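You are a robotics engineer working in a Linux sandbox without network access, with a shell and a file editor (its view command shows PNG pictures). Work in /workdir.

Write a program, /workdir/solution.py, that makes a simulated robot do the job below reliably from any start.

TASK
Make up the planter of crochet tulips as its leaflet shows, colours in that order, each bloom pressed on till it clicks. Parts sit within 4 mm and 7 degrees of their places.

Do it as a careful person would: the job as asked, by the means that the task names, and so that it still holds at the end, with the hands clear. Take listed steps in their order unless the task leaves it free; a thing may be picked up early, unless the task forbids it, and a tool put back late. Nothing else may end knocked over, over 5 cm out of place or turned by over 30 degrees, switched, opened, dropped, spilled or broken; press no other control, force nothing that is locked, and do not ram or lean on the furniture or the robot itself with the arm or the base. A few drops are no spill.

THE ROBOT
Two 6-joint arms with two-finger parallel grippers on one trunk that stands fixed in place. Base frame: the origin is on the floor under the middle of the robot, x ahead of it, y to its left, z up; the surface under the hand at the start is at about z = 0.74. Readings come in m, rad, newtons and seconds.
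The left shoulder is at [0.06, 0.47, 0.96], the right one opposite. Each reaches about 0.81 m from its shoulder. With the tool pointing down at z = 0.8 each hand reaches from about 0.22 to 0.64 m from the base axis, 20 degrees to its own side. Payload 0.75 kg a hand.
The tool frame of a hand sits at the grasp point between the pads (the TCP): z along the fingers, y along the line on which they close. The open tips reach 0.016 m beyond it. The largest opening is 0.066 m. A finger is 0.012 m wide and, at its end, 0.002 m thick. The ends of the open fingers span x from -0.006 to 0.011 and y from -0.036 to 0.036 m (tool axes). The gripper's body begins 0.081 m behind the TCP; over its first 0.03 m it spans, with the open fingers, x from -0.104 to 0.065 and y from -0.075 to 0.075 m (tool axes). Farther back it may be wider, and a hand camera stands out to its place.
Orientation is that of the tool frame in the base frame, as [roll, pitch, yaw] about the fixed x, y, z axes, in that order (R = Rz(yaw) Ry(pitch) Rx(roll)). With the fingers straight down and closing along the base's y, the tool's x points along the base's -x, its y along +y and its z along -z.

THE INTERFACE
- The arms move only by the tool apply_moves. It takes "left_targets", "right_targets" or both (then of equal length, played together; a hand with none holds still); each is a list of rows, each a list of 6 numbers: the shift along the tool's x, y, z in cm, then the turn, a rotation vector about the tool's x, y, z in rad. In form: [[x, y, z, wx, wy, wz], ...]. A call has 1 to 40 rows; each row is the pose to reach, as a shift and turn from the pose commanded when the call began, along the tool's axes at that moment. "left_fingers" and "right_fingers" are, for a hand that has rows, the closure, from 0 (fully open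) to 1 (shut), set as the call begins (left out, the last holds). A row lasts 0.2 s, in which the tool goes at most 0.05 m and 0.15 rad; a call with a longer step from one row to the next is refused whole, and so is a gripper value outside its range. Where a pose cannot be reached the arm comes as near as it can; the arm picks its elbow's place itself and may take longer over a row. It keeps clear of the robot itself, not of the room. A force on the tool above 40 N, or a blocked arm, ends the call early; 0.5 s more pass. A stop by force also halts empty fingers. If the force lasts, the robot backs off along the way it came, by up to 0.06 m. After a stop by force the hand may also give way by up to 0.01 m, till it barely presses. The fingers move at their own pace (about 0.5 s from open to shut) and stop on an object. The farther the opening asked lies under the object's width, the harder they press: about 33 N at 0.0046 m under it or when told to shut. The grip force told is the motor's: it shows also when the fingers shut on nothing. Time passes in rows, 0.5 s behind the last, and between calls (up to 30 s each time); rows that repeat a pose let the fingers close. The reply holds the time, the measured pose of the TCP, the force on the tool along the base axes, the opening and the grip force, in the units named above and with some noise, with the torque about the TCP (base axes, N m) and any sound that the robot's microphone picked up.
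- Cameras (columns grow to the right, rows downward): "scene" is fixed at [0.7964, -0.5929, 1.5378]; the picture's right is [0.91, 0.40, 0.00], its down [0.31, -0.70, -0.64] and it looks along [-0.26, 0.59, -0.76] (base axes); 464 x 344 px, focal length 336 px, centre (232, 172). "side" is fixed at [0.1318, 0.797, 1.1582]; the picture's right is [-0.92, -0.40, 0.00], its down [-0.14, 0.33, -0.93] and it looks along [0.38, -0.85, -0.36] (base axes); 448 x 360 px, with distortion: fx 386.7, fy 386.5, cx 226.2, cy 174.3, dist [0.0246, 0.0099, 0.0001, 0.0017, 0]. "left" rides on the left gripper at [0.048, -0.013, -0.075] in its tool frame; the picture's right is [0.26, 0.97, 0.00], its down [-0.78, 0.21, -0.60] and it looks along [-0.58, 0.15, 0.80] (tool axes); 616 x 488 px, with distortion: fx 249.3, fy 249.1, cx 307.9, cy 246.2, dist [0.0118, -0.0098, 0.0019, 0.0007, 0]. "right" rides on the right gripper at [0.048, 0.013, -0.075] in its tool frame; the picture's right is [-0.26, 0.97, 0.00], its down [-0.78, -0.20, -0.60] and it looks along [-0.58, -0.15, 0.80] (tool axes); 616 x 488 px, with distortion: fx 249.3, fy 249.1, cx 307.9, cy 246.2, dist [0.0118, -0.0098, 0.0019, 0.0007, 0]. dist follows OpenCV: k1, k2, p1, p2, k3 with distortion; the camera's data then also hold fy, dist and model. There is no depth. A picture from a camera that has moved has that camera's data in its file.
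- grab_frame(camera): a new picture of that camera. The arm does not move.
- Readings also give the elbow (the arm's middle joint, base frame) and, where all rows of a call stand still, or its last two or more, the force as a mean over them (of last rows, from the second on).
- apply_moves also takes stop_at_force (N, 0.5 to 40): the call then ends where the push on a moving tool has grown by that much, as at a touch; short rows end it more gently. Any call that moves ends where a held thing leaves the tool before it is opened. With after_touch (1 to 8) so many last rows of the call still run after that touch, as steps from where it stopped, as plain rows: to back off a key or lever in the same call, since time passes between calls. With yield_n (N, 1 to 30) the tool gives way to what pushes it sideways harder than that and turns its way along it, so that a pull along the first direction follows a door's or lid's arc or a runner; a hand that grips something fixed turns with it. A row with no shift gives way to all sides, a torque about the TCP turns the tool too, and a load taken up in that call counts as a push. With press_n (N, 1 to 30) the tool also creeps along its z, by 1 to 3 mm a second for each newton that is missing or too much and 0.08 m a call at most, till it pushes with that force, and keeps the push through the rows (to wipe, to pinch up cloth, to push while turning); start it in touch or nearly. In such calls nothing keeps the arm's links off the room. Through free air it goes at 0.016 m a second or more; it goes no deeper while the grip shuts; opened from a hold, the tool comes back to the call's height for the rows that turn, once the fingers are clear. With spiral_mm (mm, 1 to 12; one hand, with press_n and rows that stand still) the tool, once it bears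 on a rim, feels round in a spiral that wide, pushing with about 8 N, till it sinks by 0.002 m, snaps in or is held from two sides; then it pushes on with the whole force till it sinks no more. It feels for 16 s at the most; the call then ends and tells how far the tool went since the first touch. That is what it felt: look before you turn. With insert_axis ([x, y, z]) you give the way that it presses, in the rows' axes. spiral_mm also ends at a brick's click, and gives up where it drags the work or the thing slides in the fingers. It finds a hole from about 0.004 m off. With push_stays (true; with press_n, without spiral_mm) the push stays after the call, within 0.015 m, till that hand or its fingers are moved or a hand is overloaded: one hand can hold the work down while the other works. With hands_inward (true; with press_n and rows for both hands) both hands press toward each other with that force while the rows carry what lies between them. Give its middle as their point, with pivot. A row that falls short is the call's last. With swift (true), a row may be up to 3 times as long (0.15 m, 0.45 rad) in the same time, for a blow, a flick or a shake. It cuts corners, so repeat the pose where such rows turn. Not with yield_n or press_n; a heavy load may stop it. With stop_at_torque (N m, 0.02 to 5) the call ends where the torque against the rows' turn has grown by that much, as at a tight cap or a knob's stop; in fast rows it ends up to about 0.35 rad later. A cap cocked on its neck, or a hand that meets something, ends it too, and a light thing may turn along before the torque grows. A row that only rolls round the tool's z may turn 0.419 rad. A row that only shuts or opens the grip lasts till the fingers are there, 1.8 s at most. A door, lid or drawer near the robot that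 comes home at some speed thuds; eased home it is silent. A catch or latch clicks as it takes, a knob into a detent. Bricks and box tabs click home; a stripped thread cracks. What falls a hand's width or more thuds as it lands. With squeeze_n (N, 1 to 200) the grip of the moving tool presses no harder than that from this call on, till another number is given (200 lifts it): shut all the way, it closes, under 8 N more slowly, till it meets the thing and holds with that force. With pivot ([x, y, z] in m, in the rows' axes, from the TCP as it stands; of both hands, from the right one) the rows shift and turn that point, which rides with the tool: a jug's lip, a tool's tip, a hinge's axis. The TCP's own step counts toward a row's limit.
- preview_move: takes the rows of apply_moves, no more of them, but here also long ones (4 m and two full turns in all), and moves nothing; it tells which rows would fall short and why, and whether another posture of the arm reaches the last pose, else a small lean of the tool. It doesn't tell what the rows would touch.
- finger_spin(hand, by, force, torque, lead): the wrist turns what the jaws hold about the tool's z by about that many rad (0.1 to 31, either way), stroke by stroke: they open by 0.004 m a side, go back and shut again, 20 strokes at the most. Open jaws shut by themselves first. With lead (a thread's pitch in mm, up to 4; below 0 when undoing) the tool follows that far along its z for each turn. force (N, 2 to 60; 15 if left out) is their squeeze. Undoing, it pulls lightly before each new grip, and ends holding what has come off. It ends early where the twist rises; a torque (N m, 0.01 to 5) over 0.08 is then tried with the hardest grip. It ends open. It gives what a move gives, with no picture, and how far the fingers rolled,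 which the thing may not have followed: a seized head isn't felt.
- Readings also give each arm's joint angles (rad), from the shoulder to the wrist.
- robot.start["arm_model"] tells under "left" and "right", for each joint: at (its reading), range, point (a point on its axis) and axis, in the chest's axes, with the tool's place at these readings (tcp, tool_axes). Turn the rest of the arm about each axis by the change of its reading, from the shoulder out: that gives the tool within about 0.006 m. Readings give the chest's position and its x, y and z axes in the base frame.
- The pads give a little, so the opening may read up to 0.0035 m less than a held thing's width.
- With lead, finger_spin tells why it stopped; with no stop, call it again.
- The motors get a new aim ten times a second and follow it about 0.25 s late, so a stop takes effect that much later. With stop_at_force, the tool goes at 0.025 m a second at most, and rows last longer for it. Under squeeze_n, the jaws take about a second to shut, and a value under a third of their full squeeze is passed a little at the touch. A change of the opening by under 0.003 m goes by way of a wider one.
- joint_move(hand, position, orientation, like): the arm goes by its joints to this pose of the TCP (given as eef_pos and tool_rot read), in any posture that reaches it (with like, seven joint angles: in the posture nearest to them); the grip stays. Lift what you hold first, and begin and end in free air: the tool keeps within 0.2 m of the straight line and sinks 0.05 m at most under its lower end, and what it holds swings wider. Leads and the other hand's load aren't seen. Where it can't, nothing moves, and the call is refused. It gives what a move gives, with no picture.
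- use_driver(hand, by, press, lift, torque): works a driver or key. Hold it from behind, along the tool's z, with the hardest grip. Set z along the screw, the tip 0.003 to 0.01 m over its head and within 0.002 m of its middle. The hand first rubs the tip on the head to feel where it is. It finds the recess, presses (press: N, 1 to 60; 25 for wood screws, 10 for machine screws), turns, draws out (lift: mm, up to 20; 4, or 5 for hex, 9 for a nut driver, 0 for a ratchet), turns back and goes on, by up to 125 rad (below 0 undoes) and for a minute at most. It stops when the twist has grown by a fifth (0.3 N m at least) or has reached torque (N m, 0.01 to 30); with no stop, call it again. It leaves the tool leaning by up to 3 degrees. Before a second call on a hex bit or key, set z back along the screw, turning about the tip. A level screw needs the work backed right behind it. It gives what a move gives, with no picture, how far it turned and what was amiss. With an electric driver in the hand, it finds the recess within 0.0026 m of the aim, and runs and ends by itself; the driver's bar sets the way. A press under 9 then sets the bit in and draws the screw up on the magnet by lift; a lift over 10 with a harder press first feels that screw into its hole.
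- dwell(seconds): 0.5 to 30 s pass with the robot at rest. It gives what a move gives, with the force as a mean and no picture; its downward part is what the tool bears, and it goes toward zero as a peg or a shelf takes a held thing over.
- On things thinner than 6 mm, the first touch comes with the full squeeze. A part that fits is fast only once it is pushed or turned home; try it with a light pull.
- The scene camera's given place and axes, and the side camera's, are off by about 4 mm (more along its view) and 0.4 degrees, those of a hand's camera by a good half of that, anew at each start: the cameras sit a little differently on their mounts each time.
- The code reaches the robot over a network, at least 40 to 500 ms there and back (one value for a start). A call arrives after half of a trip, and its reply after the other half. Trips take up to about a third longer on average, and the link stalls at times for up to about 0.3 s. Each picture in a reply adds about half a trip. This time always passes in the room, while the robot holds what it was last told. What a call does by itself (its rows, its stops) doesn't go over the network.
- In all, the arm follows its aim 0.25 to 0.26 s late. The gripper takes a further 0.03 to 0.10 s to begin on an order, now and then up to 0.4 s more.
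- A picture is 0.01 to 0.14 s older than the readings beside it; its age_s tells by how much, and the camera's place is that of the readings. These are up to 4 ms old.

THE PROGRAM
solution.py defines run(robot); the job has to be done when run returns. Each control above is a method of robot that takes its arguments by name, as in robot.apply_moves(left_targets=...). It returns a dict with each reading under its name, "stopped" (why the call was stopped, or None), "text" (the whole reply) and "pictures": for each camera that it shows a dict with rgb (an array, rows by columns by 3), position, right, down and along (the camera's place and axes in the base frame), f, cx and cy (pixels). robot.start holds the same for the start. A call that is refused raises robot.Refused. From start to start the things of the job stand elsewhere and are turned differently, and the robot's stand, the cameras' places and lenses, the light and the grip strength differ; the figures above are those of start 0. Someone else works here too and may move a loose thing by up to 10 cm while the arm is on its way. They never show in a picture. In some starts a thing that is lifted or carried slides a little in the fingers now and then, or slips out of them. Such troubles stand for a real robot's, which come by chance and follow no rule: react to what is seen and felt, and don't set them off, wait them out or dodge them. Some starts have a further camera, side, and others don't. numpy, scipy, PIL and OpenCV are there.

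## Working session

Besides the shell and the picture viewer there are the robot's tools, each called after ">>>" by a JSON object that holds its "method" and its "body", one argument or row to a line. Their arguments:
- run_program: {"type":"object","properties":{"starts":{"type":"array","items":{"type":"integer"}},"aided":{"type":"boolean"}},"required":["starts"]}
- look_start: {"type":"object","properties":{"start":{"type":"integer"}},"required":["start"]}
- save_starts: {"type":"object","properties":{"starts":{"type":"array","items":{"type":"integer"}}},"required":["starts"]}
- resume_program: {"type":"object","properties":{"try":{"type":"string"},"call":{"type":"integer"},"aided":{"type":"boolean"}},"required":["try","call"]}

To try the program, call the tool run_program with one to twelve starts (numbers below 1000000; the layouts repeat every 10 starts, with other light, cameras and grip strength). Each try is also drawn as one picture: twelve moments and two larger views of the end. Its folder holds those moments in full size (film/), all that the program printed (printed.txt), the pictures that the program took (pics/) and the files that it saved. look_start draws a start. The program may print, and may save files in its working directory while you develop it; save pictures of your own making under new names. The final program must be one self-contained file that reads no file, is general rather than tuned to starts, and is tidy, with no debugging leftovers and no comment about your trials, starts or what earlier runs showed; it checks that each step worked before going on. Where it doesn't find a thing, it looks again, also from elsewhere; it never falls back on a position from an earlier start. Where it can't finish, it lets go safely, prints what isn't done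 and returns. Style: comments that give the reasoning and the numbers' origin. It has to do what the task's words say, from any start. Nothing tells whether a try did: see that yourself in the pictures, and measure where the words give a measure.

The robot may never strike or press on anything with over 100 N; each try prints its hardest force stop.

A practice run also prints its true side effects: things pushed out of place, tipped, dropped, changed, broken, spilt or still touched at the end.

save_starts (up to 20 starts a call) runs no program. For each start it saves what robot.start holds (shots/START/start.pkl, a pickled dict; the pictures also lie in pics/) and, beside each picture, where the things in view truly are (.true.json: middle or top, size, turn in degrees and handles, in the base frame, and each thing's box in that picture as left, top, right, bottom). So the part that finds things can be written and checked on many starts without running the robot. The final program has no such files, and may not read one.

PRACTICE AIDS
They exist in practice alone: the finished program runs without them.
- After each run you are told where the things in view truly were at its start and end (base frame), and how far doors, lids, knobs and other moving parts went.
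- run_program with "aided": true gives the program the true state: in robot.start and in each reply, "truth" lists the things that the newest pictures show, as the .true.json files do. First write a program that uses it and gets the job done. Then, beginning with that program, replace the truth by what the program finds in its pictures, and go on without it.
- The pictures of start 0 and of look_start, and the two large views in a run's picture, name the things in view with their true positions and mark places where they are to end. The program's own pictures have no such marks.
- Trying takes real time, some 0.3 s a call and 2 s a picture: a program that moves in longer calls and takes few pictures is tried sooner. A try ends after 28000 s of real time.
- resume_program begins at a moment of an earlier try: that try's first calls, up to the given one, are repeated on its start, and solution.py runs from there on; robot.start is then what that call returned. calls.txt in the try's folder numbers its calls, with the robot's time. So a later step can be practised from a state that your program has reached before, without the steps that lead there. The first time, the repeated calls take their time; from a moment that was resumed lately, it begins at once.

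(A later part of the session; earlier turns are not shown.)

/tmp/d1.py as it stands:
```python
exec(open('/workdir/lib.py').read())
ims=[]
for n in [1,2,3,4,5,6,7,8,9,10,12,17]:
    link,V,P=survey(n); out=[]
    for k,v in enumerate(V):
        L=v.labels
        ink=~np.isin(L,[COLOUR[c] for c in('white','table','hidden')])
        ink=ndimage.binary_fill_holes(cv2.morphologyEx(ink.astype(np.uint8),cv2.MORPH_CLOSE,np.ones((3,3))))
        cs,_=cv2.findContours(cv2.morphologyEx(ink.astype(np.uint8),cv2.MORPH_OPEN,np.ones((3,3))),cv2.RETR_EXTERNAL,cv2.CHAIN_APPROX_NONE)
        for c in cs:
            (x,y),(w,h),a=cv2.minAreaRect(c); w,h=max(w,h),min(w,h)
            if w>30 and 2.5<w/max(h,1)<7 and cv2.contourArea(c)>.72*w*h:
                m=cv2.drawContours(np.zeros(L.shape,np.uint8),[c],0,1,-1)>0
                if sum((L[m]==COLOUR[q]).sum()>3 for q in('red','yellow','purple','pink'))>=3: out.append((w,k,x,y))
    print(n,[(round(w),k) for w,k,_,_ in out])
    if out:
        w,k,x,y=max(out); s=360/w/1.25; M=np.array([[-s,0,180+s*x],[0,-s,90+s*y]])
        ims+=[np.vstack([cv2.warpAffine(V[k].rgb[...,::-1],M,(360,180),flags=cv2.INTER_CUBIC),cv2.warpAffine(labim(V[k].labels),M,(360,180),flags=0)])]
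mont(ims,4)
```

>>> {"method": "run_program", "body": {
  "starts": [110,111,112,113,114,115,116,117,118,119,120,121],
  "aided": true
}}

```text
start 110: the program ran to its end; ended at 516 s after 219 calls; force stops 0; side effects: none; picture: runs/050_start110/film.png
truly, at the start (base frame, m): clay planter middle [0.561, -0.029, 0.763], turned -94.0 degrees; soil pad middle [0.449, -0.032, 0.766], turned -95.0 degrees; tulip stem middle [0.484, 0.173, 0.814], turned -87.0 degrees; leaf pair middle [0.385, 0.372, 0.776], turned 102.0 degrees; tulip stem middle [0.524, 0.174, 0.814], turned -87.0 degrees; leaf pair middle [0.629, 0.311, 0.776], turned 122.0 degrees; tulip stem middle [0.57, 0.175, 0.814], turned -87.0 degrees; leaf pair middle [0.752, 0.285, 0.776], turned -144.0 degrees; tulip stem middle [0.608, 0.178, 0.814], turned -87.0 degrees; leaf pair middle [0.435, 0.265, 0.776], turned -83.0 degrees; tulip stem middle [0.651, 0.177, 0.814], turned -87.0 degrees; leaf pair middle [0.543, 0.359, 0.776], turned -13.0 degrees; crochet toadstool middle [0.364, 0.159, 0.769], turned 75.0 degrees; tulip bloom middle [0.646, -0.225, 0.76], turned 17.0 degrees; tulip bloom middle [0.481, -0.249, 0.76], turned 111.0 degrees; tulip bloom middle [0.545, -0.308, 0.76], turned 111.0 degrees
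truly, at the end (base frame, m): clay planter middle [0.45, -0.031, 0.763], turned -110.0 degrees; soil pad middle [0.448, -0.031, 0.774], turned -110.0 degrees; tulip stem middle [0.484, 0.173, 0.814], turned -87.0 degrees; leaf pair middle [0.385, 0.372, 0.776], turned 102.0 degrees; tulip stem middle [0.524, 0.174, 0.814], turned -87.0 degrees; leaf pair middle [0.629, 0.311, 0.776], turned 122.0 degrees; tulip stem middle [0.57, 0.175, 0.814], turned -87.0 degrees; leaf pair middle [0.752, 0.285, 0.776], turned -144.0 degrees; tulip stem middle [0.608, 0.178, 0.814], turned -87.0 degrees; leaf pair middle [0.435, 0.265, 0.776], turned -83.0 degrees; tulip stem middle [0.651, 0.177, 0.814], turned -87.0 degrees; leaf pair middle [0.543, 0.359, 0.776], turned -13.0 degrees; crochet toadstool middle [0.364, 0.159, 0.769], turned 75.0 degrees; tulip bloom middle [0.646, -0.225, 0.76], turned 17.0 degrees; tulip bloom middle [0.43, -0.317, 0.76], turned -81.0 degrees; tulip bloom middle [0.545, -0.308, 0.76], turned 111.0 degrees
The leaflet shows, from the left: red, yellow, purple, white, pink
Trouble: the pad slipped out of the fingers.
Giving up: dev: stop

start 111: the program ran to its end; ended at 567 s after 280 calls; force stops 0; side effects: none; picture: runs/050_start111/film.png
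truly, at the start (base frame, m): clay planter middle [0.601, 0.064, 0.763], turned 85.0 degrees; soil pad middle [0.485, 0.097, 0.766], turned -96.0 degrees; tulip stem middle [0.51, 0.31, 0.814], turned -90.0 degrees; leaf pair middle [0.288, 0.41, 0.776], turned -72.0 degrees; tulip stem middle [0.549, 0.309, 0.814], turned -90.0 degrees; leaf pair middle [0.451, 0.423, 0.776], turned -60.0 degrees; tulip stem middle [0.595, 0.307, 0.814], turned -90.0 degrees; leaf pair middle [0.39, 0.31, 0.776], turned 175.0 degrees; tulip stem middle [0.633, 0.308, 0.814], turned -90.0 degrees; leaf pair middle [0.744, 0.375, 0.776], turned -23.0 degrees; tulip stem middle [0.677, 0.305, 0.814], turned -90.0 degrees; leaf pair middle [0.615, 0.446, 0.776], turned -19.0 degrees; crochet toadstool middle [0.385, 0.078, 0.769], turned 136.0 degrees; tulip bloom middle [0.642, -0.243, 0.76], turned -20.0 degrees; tulip bloom middle [0.406, -0.049, 0.76], turned 102.0 degrees; tulip bloom middle [0.444, -0.116, 0.76], turned -36.0 degrees
truly, at the end (base frame, m): clay planter middle [0.526, 0.061, 0.763], turned 101.0 degrees; soil pad middle [0.525, 0.062, 0.774], turned 102.0 degrees; tulip stem middle [0.51, 0.31, 0.814], turned -90.0 degrees; leaf pair middle [0.288, 0.41, 0.776], turned -72.0 degrees; tulip stem middle [0.549, 0.309, 0.814], turned -90.0 degrees; leaf pair middle [0.451, 0.423, 0.776], turned -60.0 degrees; tulip stem middle [0.595, 0.307, 0.814], turned -90.0 degrees; leaf pair middle [0.39, 0.31, 0.776], turned 175.0 degrees; tulip stem middle [0.633, 0.308, 0.814], turned -90.0 degrees; leaf pair middle [0.744, 0.375, 0.776], turned -23.0 degrees; tulip stem middle [0.677, 0.305, 0.814], turned -90.0 degrees; leaf pair middle [0.615, 0.446, 0.776],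 turned -19.0 degrees; crochet toadstool middle [0.385, 0.078, 0.769], turned 136.0 degrees; tulip bloom middle [0.642, -0.243, 0.76], turned -20.0 degrees; tulip bloom middle [0.348, -0.102, 0.76], turned 163.0 degrees; tulip bloom middle [0.444, -0.116, 0.76], turned -36.0 degrees
The leaflet shows, from the left: red, yellow, purple, white, pink
Trouble: the pad slipped out of the fingers.
The pad has left its place.
The yellow bloom has left its place.
Trouble: the pad is not where it was.
Giving up: dev: stop

start 112: the program ran to its end; ended at 480 s after 208 calls; force stops 0; side effects: none; picture: runs/050_start112/film.png
truly, at the start (base frame, m): clay planter middle [0.444, 0.168, 0.763], turned 176.0 degrees; soil pad middle [0.441, -0.073, 0.766], turned 21.0 degrees; tulip stem middle [0.45, 0.268, 0.814], turned -87.0 degrees; leaf pair middle [0.233, 0.22, 0.776], turned -113.0 degrees; tulip stem middle [0.489, 0.269, 0.814], turned -87.0 degrees; leaf pair middle [0.614, 0.404, 0.776], turned -87.0 degrees; tulip stem middle [0.535, 0.269, 0.814], turned -87.0 degrees; leaf pair middle [0.663, 0.153, 0.776], turned -31.0 degrees; tulip stem middle [0.573, 0.273, 0.814], turned -87.0 degrees; leaf pair middle [0.483, 0.363, 0.776], turned 136.0 degrees; tulip stem middle [0.617, 0.272, 0.814], turned -87.0 degrees; leaf pair middle [0.764, 0.477, 0.776], turned 132.0 degrees; crochet toadstool middle [0.712, 0.357, 0.769], turned 106.0 degrees; tulip bloom middle [0.592, 0.061, 0.76], turned 83.0 degrees; tulip bloom middle [0.677, -0.156, 0.76], turned -151.0 degrees; tulip bloom middle [0.576, -0.259, 0.76], turned 87.0 degrees
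truly, at the end (base frame, m): clay planter middle [0.423, 0.081, 0.763], turned -168.0 degrees; soil pad middle [0.424, 0.08, 0.774], turned 12.0 degrees; tulip stem middle [0.45, 0.268, 0.814], turned -87.0 degrees; leaf pair middle [0.233, 0.22, 0.776], turned -113.0 degrees; tulip stem middle [0.489, 0.269, 0.814], turned -87.0 degrees; leaf pair middle [0.614, 0.404, 0.776], turned -87.0 degrees; tulip stem middle [0.535, 0.269, 0.814], turned -87.0 degrees; leaf pair middle [0.663, 0.153, 0.776], turned -31.0 degrees; tulip stem middle [0.573, 0.273, 0.814], turned -87.0 degrees; leaf pair middle [0.483, 0.363, 0.776], turned 136.0 degrees; tulip stem middle [0.617, 0.272, 0.814], turned -87.0 degrees; leaf pair middle [0.764, 0.477, 0.776], turned 132.0 degrees; crochet toadstool middle [0.712, 0.357, 0.769], turned 106.0 degrees; tulip bloom middle [0.379, 0.358, 0.76], turned 178.0 degrees; tulip bloom middle [0.677, -0.156, 0.76], turned -151.0 degrees; tulip bloom middle [0.576, -0.259, 0.76], turned 87.0 degrees
The leaflet shows, from the left: red, yellow, purple, white, pink
Trouble: the pad slipped out of the fingers.
Giving up: dev: stop

start 113: the program ran to its end; ended at 536 s after 255 calls; force stops 0; side effects: none; picture: runs/050_start113/film.png
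truly, at the start (base frame, m): clay planter middle [0.614, 0.125, 0.763], turned -92.0 degrees; soil pad middle [0.443, 0.074, 0.766], turned 88.0 degrees; tulip stem middle [0.442, 0.349, 0.814], turned -96.0 degrees; leaf pair middle [0.43, 0.582, 0.776], turned -70.0 degrees; tulip stem middle [0.481, 0.343, 0.814], turned -96.0 degrees; leaf pair middle [0.449, 0.495, 0.776], turned -157.0 degrees; tulip stem middle [0.527, 0.337, 0.814], turned -96.0 degrees; leaf pair middle [0.782, 0.479, 0.776], turned 158.0 degrees; tulip stem middle [0.565, 0.334, 0.814], turned -96.0 degrees; leaf pair middle [0.713, 0.41, 0.776], turned 2.0 degrees; tulip stem middle [0.608, 0.327, 0.814], turned -96.0 degrees; leaf pair middle [0.555, 0.427, 0.776], turned -130.0 degrees; crochet toadstool middle [0.517, 0.222, 0.769], turned -120.0 degrees; tulip bloom middle [0.282, 0.041, 0.76], turned 172.0 degrees; tulip bloom middle [0.726, -0.18, 0.76], turned 17.0 degrees; tulip bloom middle [0.49, -0.265, 0.76], turned 145.0 degrees
truly, at the end (base frame, m): clay planter middle [0.435, 0.046, 0.763], turned -106.0 degrees; soil pad middle [0.435, 0.046, 0.774], turned 74.0 degrees; tulip stem middle [0.442, 0.349, 0.814], turned -96.0 degrees; leaf pair middle [0.43, 0.582, 0.776], turned -70.0 degrees; tulip stem middle [0.481, 0.343, 0.814], turned -96.0 degrees; leaf pair middle [0.449, 0.495, 0.776], turned -157.0 degrees; tulip stem middle [0.527, 0.337, 0.814], turned -96.0 degrees; leaf pair middle [0.782, 0.479, 0.776], turned 158.0 degrees; tulip stem middle [0.565, 0.334, 0.814], turned -96.0 degrees; leaf pair middle [0.713, 0.41, 0.776], turned 2.0 degrees; tulip stem middle [0.608, 0.327, 0.814], turned -96.0 degrees; leaf pair middle [0.555, 0.427, 0.776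], turned -130.0 degrees; crochet toadstool middle [0.511, 0.533, 0.752], turned -35.0 degrees; tulip bloom middle [0.282, 0.041, 0.76], turned 172.0 degrees; tulip bloom middle [0.726, -0.18, 0.76], turned 17.0 degrees; tulip bloom middle [0.49, -0.265, 0.76], turned 145.0 degrees
The leaflet shows, from the left: red, yellow, purple, white, pink
Trouble: the pad slipped out of the fingers.
Giving up: dev: stop

start 114: the program ran to its end; ended at 889 s after 373 calls; force stops 0; side effects: none; picture: runs/050_start114/film.png
truly, at the start (base frame, m): clay planter middle [0.573, 0.125, 0.763], turned -84.0 degrees; soil pad middle [0.354, 0.069, 0.766], turned -96.0 degrees; tulip stem middle [0.52, 0.367, 0.814], turned -85.0 degrees; leaf pair middle [0.355, 0.431, 0.776], turned 179.0 degrees; tulip stem middle [0.559, 0.369, 0.814], turned -85.0 degrees; leaf pair middle [0.625, 0.471, 0.776], turned 77.0 degrees; tulip stem middle [0.605, 0.372, 0.814], turned -85.0 degrees; leaf pair middle [0.438, 0.556, 0.776], turned -121.0 degrees; tulip stem middle [0.643, 0.376, 0.814], turned -85.0 degrees; leaf pair middle [0.685, 0.568, 0.776], turned -90.0 degrees; tulip stem middle [0.687, 0.377, 0.814], turned -85.0 degrees; leaf pair middle [0.675, 0.281, 0.776], turned 137.0 degrees; crochet toadstool middle [0.423, 0.267, 0.769], turned 83.0 degrees; tulip bloom middle [0.678, 0.066, 0.76], turned -35.0 degrees; tulip bloom middle [0.478, 0.071, 0.76], turned 116.0 degrees; tulip bloom middle [0.449, -0.131, 0.76], turned -20.0 degrees
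truly, at the end (base frame, m): clay planter middle [0.345, 0.123, 0.763], turned -84.0 degrees; soil pad middle [0.345, 0.122, 0.774], turned 96.0 degrees; tulip stem middle [0.52, 0.367, 0.814], turned -85.0 degrees; leaf pair middle [0.355, 0.431, 0.776], turned 179.0 degrees; tulip stem middle [0.559, 0.369, 0.814], turned -85.0 degrees; leaf pair middle [0.625, 0.471, 0.776], turned 77.0 degrees; tulip stem middle [0.605, 0.372, 0.814], turned -85.0 degrees; leaf pair middle [0.438, 0.556, 0.776], turned -121.0 degrees; tulip stem middle [0.643, 0.376, 0.814], turned -85.0 degrees; leaf pair middle [0.685, 0.568, 0.776], turned -90.0 degrees; tulip stem middle [0.687, 0.377, 0.814], turned -85.0 degrees; leaf pair middle [0.675, 0.281, 0.776], turned 137.0 degrees; crochet toadstool middle [0.281, 0.403, 0.752], turned 167.0 degrees; tulip bloom middle [0.678, 0.066, 0.76], turned -35.0 degrees; tulip bloom middle [0.46, 0.457, 0.76], turned -114.0 degrees; tulip bloom middle [0.449, -0.131, 0.76], turned -20.0 degrees
The leaflet shows, from the left: red, yellow, purple, white, pink
The pink bloom has left its place.
Trouble: the pink bloom is not where it was.
Trouble: the pad slipped out of the fingers.
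Trouble: something keeps the hand from the toadstool.
Giving up: dev: stop

start 115: the program ran to its end; ended at 672 s after 293 calls; force stops 0; side effects: none; picture: runs/050_start115/film.png
truly, at the start (base frame, m): clay planter middle [0.59, -0.024, 0.763], turned 88.0 degrees; soil pad middle [0.339, -0.002, 0.766], turned 9.0 degrees; tulip stem middle [0.478, 0.177, 0.814], turned -90.0 degrees; leaf pair middle [0.345, 0.363, 0.776], turned -59.0 degrees; tulip stem middle [0.517, 0.176, 0.814], turned -90.0 degrees; leaf pair middle [0.304, 0.205, 0.776], turned -84.0 degrees; tulip stem middle [0.563, 0.174, 0.814], turned -90.0 degrees; leaf pair middle [0.734, 0.217, 0.776], turned 3.0 degrees; tulip stem middle [0.601, 0.176, 0.814], turned -90.0 degrees; leaf pair middle [0.547, 0.349, 0.776], turned 93.0 degrees; tulip stem middle [0.645, 0.173, 0.814], turned -90.0 degrees; leaf pair middle [0.676, 0.344, 0.776], turned 12.0 degrees; crochet toadstool middle [0.438, 0.11, 0.769], turned 42.0 degrees; tulip bloom middle [0.301, -0.261, 0.76], turned 16.0 degrees; tulip bloom middle [0.329, -0.117, 0.76], turned 115.0 degrees; tulip bloom middle [0.441, -0.404, 0.76], turned 166.0 degrees
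truly, at the end (base frame, m): clay planter middle [0.524, -0.028, 0.763], turned 72.0 degrees; soil pad middle [0.56, -0.175, 0.793], turned 48.0 degrees; tulip stem middle [0.478, 0.177, 0.814], turned -90.0 degrees; leaf pair middle [0.345, 0.363, 0.776], turned -59.0 degrees; tulip stem middle [0.517, 0.176, 0.814], turned -90.0 degrees; leaf pair middle [0.304, 0.205, 0.776], turned -84.0 degrees; tulip stem middle [0.563, 0.174, 0.814], turned -90.0 degrees; leaf pair middle [0.734, 0.217, 0.776], turned 3.0 degrees; tulip stem middle [0.601, 0.176, 0.814], turned -90.0 degrees; leaf pair middle [0.547, 0.349, 0.776], turned 93.0 degrees; tulip stem middle [0.645, 0.173, 0.814], turned -90.0 degrees; leaf pair middle [0.676, 0.344, 0.776], turned 12.0 degrees; crochet toadstool middle [0.438, 0.11, 0.769], turned 42.0 degrees; tulip bloom middle [0.301, -0.261, 0.76], turned 16.0 degrees; tulip bloom middle [0.329, -0.117, 0.76], turned 115.0 degrees; tulip bloom middle [0.441, -0.404, 0.76], turned 166.0 degrees
The leaflet shows, from the left: red, yellow, purple, white, pink
Trouble: the pad slipped out of the fingers.
Giving up: these can't be found: pad

start 116: the program ran to its end; ended at 448 s after 218 calls; force stops 0; side effects: none; picture: runs/050_start116/film.png
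truly, at the start (base frame, m): clay planter middle [0.615, -0.139, 0.763], turned -83.0 degrees; soil pad middle [0.486, -0.126, 0.766], turned -97.0 degrees; tulip stem middle [0.489, 0.164, 0.814], turned -87.0 degrees; leaf pair middle [0.47, 0.248, 0.776], turned 45.0 degrees; tulip stem middle [0.528, 0.164, 0.814], turned -87.0 degrees; leaf pair middle [0.354, 0.034, 0.776], turned 88.0 degrees; tulip stem middle [0.574, 0.165, 0.814], turned -87.0 degrees; leaf pair middle [0.337, 0.167, 0.776], turned -29.0 degrees; tulip stem middle [0.612, 0.168, 0.814], turned -87.0 degrees; leaf pair middle [0.511, 0.362, 0.776], turned 134.0 degrees; tulip stem middle [0.655, 0.168, 0.814], turned -87.0 degrees; leaf pair middle [0.728, 0.273, 0.776], turned 161.0 degrees; crochet toadstool middle [0.582, 0.278, 0.769], turned -56.0 degrees; tulip bloom middle [0.344, -0.325, 0.76], turned -48.0 degrees; tulip bloom middle [0.278, -0.172, 0.76], turned -99.0 degrees; tulip bloom middle [0.306, -0.059, 0.76], turned 17.0 degrees
truly, at the end (base frame, m): clay planter middle [0.542, -0.027, 0.763], turned -127.0 degrees; soil pad middle [0.543, -0.028, 0.774], turned -127.0 degrees; tulip stem middle [0.489, 0.164, 0.814], turned -87.0 degrees; leaf pair middle [0.47, 0.248, 0.776], turned 45.0 degrees; tulip stem middle [0.528, 0.164, 0.814], turned -87.0 degrees; leaf pair middle [0.354, 0.034, 0.776], turned 88.0 degrees; tulip stem middle [0.574, 0.165, 0.814], turned -87.0 degrees; leaf pair middle [0.337, 0.167, 0.776], turned -29.0 degrees; tulip stem middle [0.612, 0.168, 0.814], turned -87.0 degrees; leaf pair middle [0.511, 0.362, 0.776], turned 134.0 degrees; tulip stem middle [0.655, 0.168, 0.814], turned -87.0 degrees; leaf pair middle [0.728, 0.273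, 0.776], turned 161.0 degrees; crochet toadstool middle [0.582, 0.278, 0.769], turned -56.0 degrees; tulip bloom middle [0.344, -0.325, 0.76], turned -48.0 degrees; tulip bloom middle [0.278, -0.172, 0.76], turned -99.0 degrees; tulip bloom middle [0.306, -0.059, 0.76], turned 17.0 degrees
The leaflet shows, from the left: red, yellow, purple, white, pink
Trouble: the pad slipped out of the fingers.
Giving up: dev: stop

start 117: the program ran to its end; ended at 511 s after 229 calls; force stops 0; side effects: none; picture: runs/050_start117/film.png
truly, at the start (base frame, m): clay planter middle [0.566, -0.049, 0.763], turned -90.0 degrees; soil pad middle [0.37, -0.101, 0.766], turned 90.0 degrees; tulip stem middle [0.484, 0.203, 0.814], turned -95.0 degrees; leaf pair middle [0.315, 0.316, 0.776], turned 87.0 degrees; tulip stem middle [0.523, 0.198, 0.814], turned -95.0 degrees; leaf pair middle [0.417, 0.376, 0.776], turned -30.0 degrees; tulip stem middle [0.569, 0.193, 0.814], turned -95.0 degrees; leaf pair middle [0.758, 0.277, 0.776], turned 51.0 degrees; tulip stem middle [0.607, 0.192, 0.814], turned -95.0 degrees; leaf pair middle [0.209, 0.154, 0.776], turned -130.0 degrees; tulip stem middle [0.65, 0.185, 0.814], turned -95.0 degrees; leaf pair middle [0.641, 0.388, 0.776], turned -10.0 degrees; crochet toadstool middle [0.557, 0.272, 0.769], turned 133.0 degrees; tulip bloom middle [0.488, -0.346, 0.76], turned -44.0 degrees; tulip bloom middle [0.443, -0.244, 0.76], turned -79.0 degrees; tulip bloom middle [0.639, -0.07, 0.76], turned 5.0 degrees
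truly, at the end (base frame, m): clay planter middle [0.391, -0.007, 0.763], turned -121.0 degrees; soil pad middle [0.391, -0.005, 0.774], turned -121.0 degrees; tulip stem middle [0.484, 0.203, 0.814], turned -95.0 degrees; leaf pair middle [0.315, 0.316, 0.776], turned 87.0 degrees; tulip stem middle [0.523, 0.198, 0.814], turned -95.0 degrees; leaf pair middle [0.417, 0.376, 0.776], turned -30.0 degrees; tulip stem middle [0.569, 0.193, 0.814], turned -95.0 degrees; leaf pair middle [0.758, 0.277, 0.776], turned 51.0 degrees; tulip stem middle [0.607, 0.192, 0.814], turned -95.0 degrees; leaf pair middle [0.209, 0.154, 0.776], turned -130.0 degrees; tulip stem middle [0.65, 0.185, 0.814], turned -95.0 degrees; leaf pair middle [0.641, 0.388, 0.776], turned -10.0 degrees; crochet toadstool middle [0.557, 0.272, 0.769], turned 133.0 degrees; tulip bloom middle [0.488, -0.346, 0.76], turned -44.0 degrees; tulip bloom middle [0.324, -0.327, 0.76], turned -149.0 degrees; tulip bloom middle [0.639, -0.07, 0.76], turned 5.0 degrees
The leaflet shows, from the left: red, yellow, purple, white, pink
Trouble: the pad slipped out of the fingers.
Giving up: dev: stop

start 118: the program ran to its end; ended at 516 s after 238 calls; force stops 0; side effects: none; picture: runs/050_start118/film.png
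truly, at the start (base frame, m): clay planter middle [0.552, -0.06, 0.763], turned 96.0 degrees; soil pad middle [0.445, 0.05, 0.766], turned -90.0 degrees; tulip stem middle [0.471, 0.261, 0.814], turned -94.0 degrees; leaf pair middle [0.522, 0.429, 0.776], turned 74.0 degrees; tulip stem middle [0.51, 0.258, 0.814], turned -94.0 degrees; leaf pair middle [0.532, 0.152, 0.776], turned 177.0 degrees; tulip stem middle [0.556, 0.253, 0.814], turned -94.0 degrees; leaf pair middle [0.292, 0.219, 0.776], turned 61.0 degrees; tulip stem middle [0.594, 0.252, 0.814], turned -94.0 degrees; leaf pair middle [0.623, 0.383, 0.776], turned -104.0 degrees; tulip stem middle [0.637, 0.246, 0.814], turned -94.0 degrees; leaf pair middle [0.382, 0.434, 0.776], turned 154.0 degrees; crochet toadstool middle [0.676, 0.141, 0.769], turned -6.0 degrees; tulip bloom middle [0.674, -0.175, 0.76], turned 35.0 degrees; tulip bloom middle [0.384, -0.167, 0.76], turned -82.0 degrees; tulip bloom middle [0.674, 0.052, 0.76], turned -55.0 degrees
truly, at the end (base frame, m): clay planter middle [0.364, 0.033, 0.763], turned 66.0 degrees; soil pad middle [0.364, 0.035, 0.774], turned 66.0 degrees; tulip stem middle [0.471, 0.261, 0.814], turned -94.0 degrees; leaf pair middle [0.522, 0.429, 0.776], turned 74.0 degrees; tulip stem middle [0.51, 0.258, 0.814], turned -94.0 degrees; leaf pair middle [0.532, 0.152, 0.776], turned 177.0 degrees; tulip stem middle [0.556, 0.253, 0.814], turned -94.0 degrees; leaf pair middle [0.292, 0.219, 0.776], turned 61.0 degrees; tulip stem middle [0.594, 0.252, 0.814], turned -94.0 degrees; leaf pair middle [0.623, 0.383, 0.776], turned -104.0 degrees; tulip stem middle [0.637, 0.246, 0.814], turned -94.0 degrees; leaf pair middle [0.382, 0.434, 0.776],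 turned 154.0 degrees; crochet toadstool middle [0.676, 0.141, 0.769], turned -6.0 degrees; tulip bloom middle [0.674, -0.175, 0.76], turned 35.0 degrees; tulip bloom middle [0.338, -0.307, 0.76], turned -104.0 degrees; tulip bloom middle [0.674, 0.052, 0.76], turned -55.0 degrees
The leaflet shows, from the left: red, yellow, purple, white, pink
Trouble: the pad slipped out of the fingers.
Giving up: dev: stop

start 119: the program ran to its end; ended at 626 s after 305 calls; force stops 0; side effects: none; picture: runs/050_start119/film.png
truly, at the start (base frame, m): clay planter middle [0.565, 0.077, 0.763], turned -91.0 degrees; soil pad middle [0.454, 0.103, 0.766], turned -93.0 degrees; tulip stem middle [0.485, 0.309, 0.814], turned -88.0 degrees; leaf pair middle [0.489, 0.397, 0.776], turned -10.0 degrees; tulip stem middle [0.524, 0.309, 0.814], turned -88.0 degrees; leaf pair middle [0.587, 0.378, 0.776], turned 84.0 degrees; tulip stem middle [0.57, 0.31, 0.814], turned -88.0 degrees; leaf pair middle [0.736, 0.338, 0.776], turned 22.0 degrees; tulip stem middle [0.608, 0.313, 0.814], turned -88.0 degrees; leaf pair middle [0.404, 0.498, 0.776], turned 170.0 degrees; tulip stem middle [0.652, 0.312, 0.814], turned -88.0 degrees; leaf pair middle [0.671, 0.44, 0.776], turned -90.0 degrees; crochet toadstool middle [0.673, 0.166, 0.769], turned -114.0 degrees; tulip bloom middle [0.63, -0.302, 0.76], turned -135.0 degrees; tulip bloom middle [0.391, -0.168, 0.76], turned 75.0 degrees; tulip bloom middle [0.647, -0.024, 0.76], turned 13.0 degrees
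truly, at the end (base frame, m): clay planter middle [0.327, 0.062, 0.763], turned -91.0 degrees; soil pad middle [0.324, 0.1, 0.812], turned -76.0 degrees; tulip stem middle [0.485, 0.309, 0.814], turned -88.0 degrees; leaf pair middle [0.489, 0.397, 0.776], turned -10.0 degrees; tulip stem middle [0.524, 0.309, 0.814], turned -88.0 degrees; leaf pair middle [0.587, 0.378, 0.776], turned 84.0 degrees; tulip stem middle [0.57, 0.31, 0.814], turned -88.0 degrees; leaf pair middle [0.736, 0.338, 0.776], turned 22.0 degrees; tulip stem middle [0.608, 0.313, 0.814], turned -88.0 degrees; leaf pair middle [0.404, 0.498, 0.776], turned 170.0 degrees; tulip stem middle [0.652, 0.312, 0.814], turned -88.0 degrees; leaf pair middle [0.671, 0.44, 0.776], turned -90.0 degrees; crochet toadstool middle [0.673, 0.166, 0.769], turned -114.0 degrees; tulip bloom middle [0.63, -0.302, 0.76], turned -135.0 degrees; tulip bloom middle [0.391, -0.168, 0.76], turned 75.0 degrees; tulip bloom middle [0.647, -0.024, 0.76], turned 13.0 degrees
The leaflet shows, from the left: red, yellow, purple, white, pink
Trouble: the pad slipped out of the fingers.
Giving up: these can't be found: pad

start 120: the program ran to its end; ended at 583 s after 230 calls; force stops 0; side effects: none; picture: runs/050_start120/film.png
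truly, at the start (base frame, m): clay planter middle [0.561, -0.028, 0.763], turned -94.0 degrees; soil pad middle [0.449, -0.031, 0.766], turned -95.0 degrees; tulip stem middle [0.484, 0.174, 0.814], turned -87.0 degrees; leaf pair middle [0.385, 0.372, 0.776], turned 102.0 degrees; tulip stem middle [0.524, 0.174, 0.814], turned -87.0 degrees; leaf pair middle [0.629, 0.311, 0.776], turned 122.0 degrees; tulip stem middle [0.57, 0.175, 0.814], turned -87.0 degrees; leaf pair middle [0.752, 0.286, 0.776], turned -144.0 degrees; tulip stem middle [0.608, 0.178, 0.814], turned -87.0 degrees; leaf pair middle [0.435, 0.265, 0.776], turned -83.0 degrees; tulip stem middle [0.651, 0.177, 0.814], turned -87.0 degrees; leaf pair middle [0.543, 0.359, 0.776], turned -13.0 degrees; crochet toadstool middle [0.364, 0.16, 0.769], turned 75.0 degrees; tulip bloom middle [0.646, -0.225, 0.76], turned 17.0 degrees; tulip bloom middle [0.481, -0.249, 0.76], turned 111.0 degrees; tulip bloom middle [0.545, -0.307, 0.76], turned 111.0 degrees
truly, at the end (base frame, m): clay planter middle [0.448, -0.028, 0.763], turned -110.0 degrees; soil pad middle [0.447, -0.029, 0.774], turned -109.0 degrees; tulip stem middle [0.484, 0.174, 0.814], turned -87.0 degrees; leaf pair middle [0.385, 0.372, 0.776], turned 102.0 degrees; tulip stem middle [0.524, 0.174, 0.814], turned -87.0 degrees; leaf pair middle [0.629, 0.311, 0.776], turned 122.0 degrees; tulip stem middle [0.57, 0.175, 0.814], turned -87.0 degrees; leaf pair middle [0.752, 0.286, 0.776], turned -144.0 degrees; tulip stem middle [0.608, 0.178, 0.814], turned -87.0 degrees; leaf pair middle [0.435, 0.265, 0.776], turned -83.0 degrees; tulip stem middle [0.651, 0.177, 0.814], turned -87.0 degrees; leaf pair middle [0.543,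 0.359, 0.776], turned -13.0 degrees; crochet toadstool middle [0.364, 0.16, 0.769], turned 75.0 degrees; tulip bloom middle [0.646, -0.225, 0.76], turned 17.0 degrees; tulip bloom middle [0.427, -0.318, 0.76], turned -77.0 degrees; tulip bloom middle [0.545, -0.307, 0.76], turned 111.0 degrees
The leaflet shows, from the left: red, yellow, purple, white, pink
Trouble: the pad slipped out of the fingers.
Trouble: something keeps the hand from the pad.
Giving up: dev: stop

start 121: the program ran to its end; ended at 746 s after 353 calls; force stops 0; side effects: none; picture: runs/050_start121/film.png
truly, at the start (base frame, m): clay planter middle [0.601, 0.064, 0.763], turned 85.0 degrees; soil pad middle [0.485, 0.097, 0.766], turned -96.0 degrees; tulip stem middle [0.51, 0.31, 0.814], turned -90.0 degrees; leaf pair middle [0.288, 0.41, 0.776], turned -72.0 degrees; tulip stem middle [0.549, 0.309, 0.814], turned -90.0 degrees; leaf pair middle [0.451, 0.423, 0.776], turned -60.0 degrees; tulip stem middle [0.595, 0.307, 0.814], turned -90.0 degrees; leaf pair middle [0.39, 0.31, 0.776], turned 175.0 degrees; tulip stem middle [0.633, 0.308, 0.814], turned -90.0 degrees; leaf pair middle [0.744, 0.375, 0.776], turned -23.0 degrees; tulip stem middle [0.677, 0.305, 0.814], turned -90.0 degrees; leaf pair middle [0.615, 0.446, 0.776], turned -19.0 degrees; crochet toadstool middle [0.385, 0.078, 0.769], turned 136.0 degrees; tulip bloom middle [0.642, -0.243, 0.76], turned -20.0 degrees; tulip bloom middle [0.406, -0.049, 0.76], turned 102.0 degrees; tulip bloom middle [0.444, -0.116, 0.76], turned -36.0 degrees
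truly, at the end (base frame, m): clay planter middle [0.527, 0.064, 0.763], turned 101.0 degrees; soil pad middle [0.457, 0.038, 0.766], turned -77.0 degrees; tulip stem middle [0.51, 0.31, 0.814], turned -90.0 degrees; leaf pair middle [0.288, 0.41, 0.776], turned -72.0 degrees; tulip stem middle [0.549, 0.309, 0.814], turned -90.0 degrees; leaf pair middle [0.451, 0.423, 0.776], turned -60.0 degrees; tulip stem middle [0.595, 0.307, 0.814], turned -90.0 degrees; leaf pair middle [0.39, 0.31, 0.776], turned 175.0 degrees; tulip stem middle [0.633, 0.308, 0.814], turned -90.0 degrees; leaf pair middle [0.744, 0.375, 0.776], turned -23.0 degrees; tulip stem middle [0.677, 0.305, 0.814], turned -90.0 degrees; leaf pair middle [0.615, 0.446, 0.776], turned -19.0 degrees; crochet toadstool middle [0.309, 0.077, 0.769], turned 46.0 degrees; tulip bloom middle [0.642, -0.243, 0.76], turned -20.0 degrees; tulip bloom middle [0.426, -0.071, 0.757], turned 123.0 degrees; tulip bloom middle [0.499, -0.157, 0.757], turned 128.0 degrees
The leaflet shows, from the left: red, yellow, purple, white, pink
Trouble: the pad slipped out of the fingers.
Trouble: the toadstool is not where it was.
Giving up: these can't be found: toadstool
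```

```bash
cd /workdir && ls && wc -l src/*.py && cat dev/d1.py dev/drop.py dev/few.py
```

```text
build.py
crop.py
data
dev
dry2.sh
ed.py
geo.py
last.sh
lg.sh
lib.py
mont.py
pics
pv.py
runs
shots
show.py
solution.py
src
src_ctx10
src_ctx9
start0
sv.py
tools_truth.py
v
   286 src/10_kinematics.py
    45 src/15_colours.py
   147 src/17_shapes.py
   225 src/20_calibration.py
   275 src/30_arm.py
   155 src/40_fitting.py
   196 src/42_kinds.py
   132 src/45_finding.py
   316 src/50_planning.py
   197 src/60_bench.py
   320 src/70_handling.py
   283 src/80_job.py
   173 src/85_run.py
  2750 total
DROPS={'pad':(1+START%2,) if START%3 else (1,)}; MOST_TROUBLES=3
STOP=lambda j:j.pad.fitted
# forced drops: DROPS = {kind word: which carry of that kind (1-based)}; set by a later script or here
START=int(os.getcwd().split('start')[-1]); RND=np.random.default_rng(START)
DEV.carries={}
def _go(self,arm,q,opening=None):
    if arm.held and length(arm.chain.tool(q).p-arm.tool.p)>0.08 and not DEV.__dict__.get('inpark'):
        k=arm.held.kind.name.split()[-1]; n=DEV.carries[k]=DEV.carries.get(k,0)+1
        if n in DROPS.get(k,()):
            path=self.space(arm).route(arm.q,q,arm.opening,arm.load); f=RND.uniform(*globals().get('SHARE',(.15,.95))); arm.follow(path[:int(len(path)*f)+1]); part=arm.held
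            log('MOVE DROP',part.kind.name,'%.2f'%f,(arm.tool@arm.grip).p*100,'yaw %d'%(yaw_of(arm.tool@arm.grip)/DEG))
            arm.fingers(arm.opening+8*MM); 
            try: arm.fingers(0)
            finally: DEV.dropped=part
    Bench.go(self,arm,q,opening)
Dev.go=_go
def _search(self):
    lost=[p for p in self.parts if p.lost]
    try: Job.search(self)
    finally:
        for p in lost: log('MOVE found' if not p.lost else 'MOVE NOT found',p.kind.name,p.pose.p*100,'up',p.pose.R[2],_err(p))
Dev.search=_search
def _adv(self):
    if STOP(self): raise Hopeless('dev: stop')
    return _adv0(self)
_adv0=Dev.advance; Dev.advance=_adv
MOST_TROUBLES=6
```

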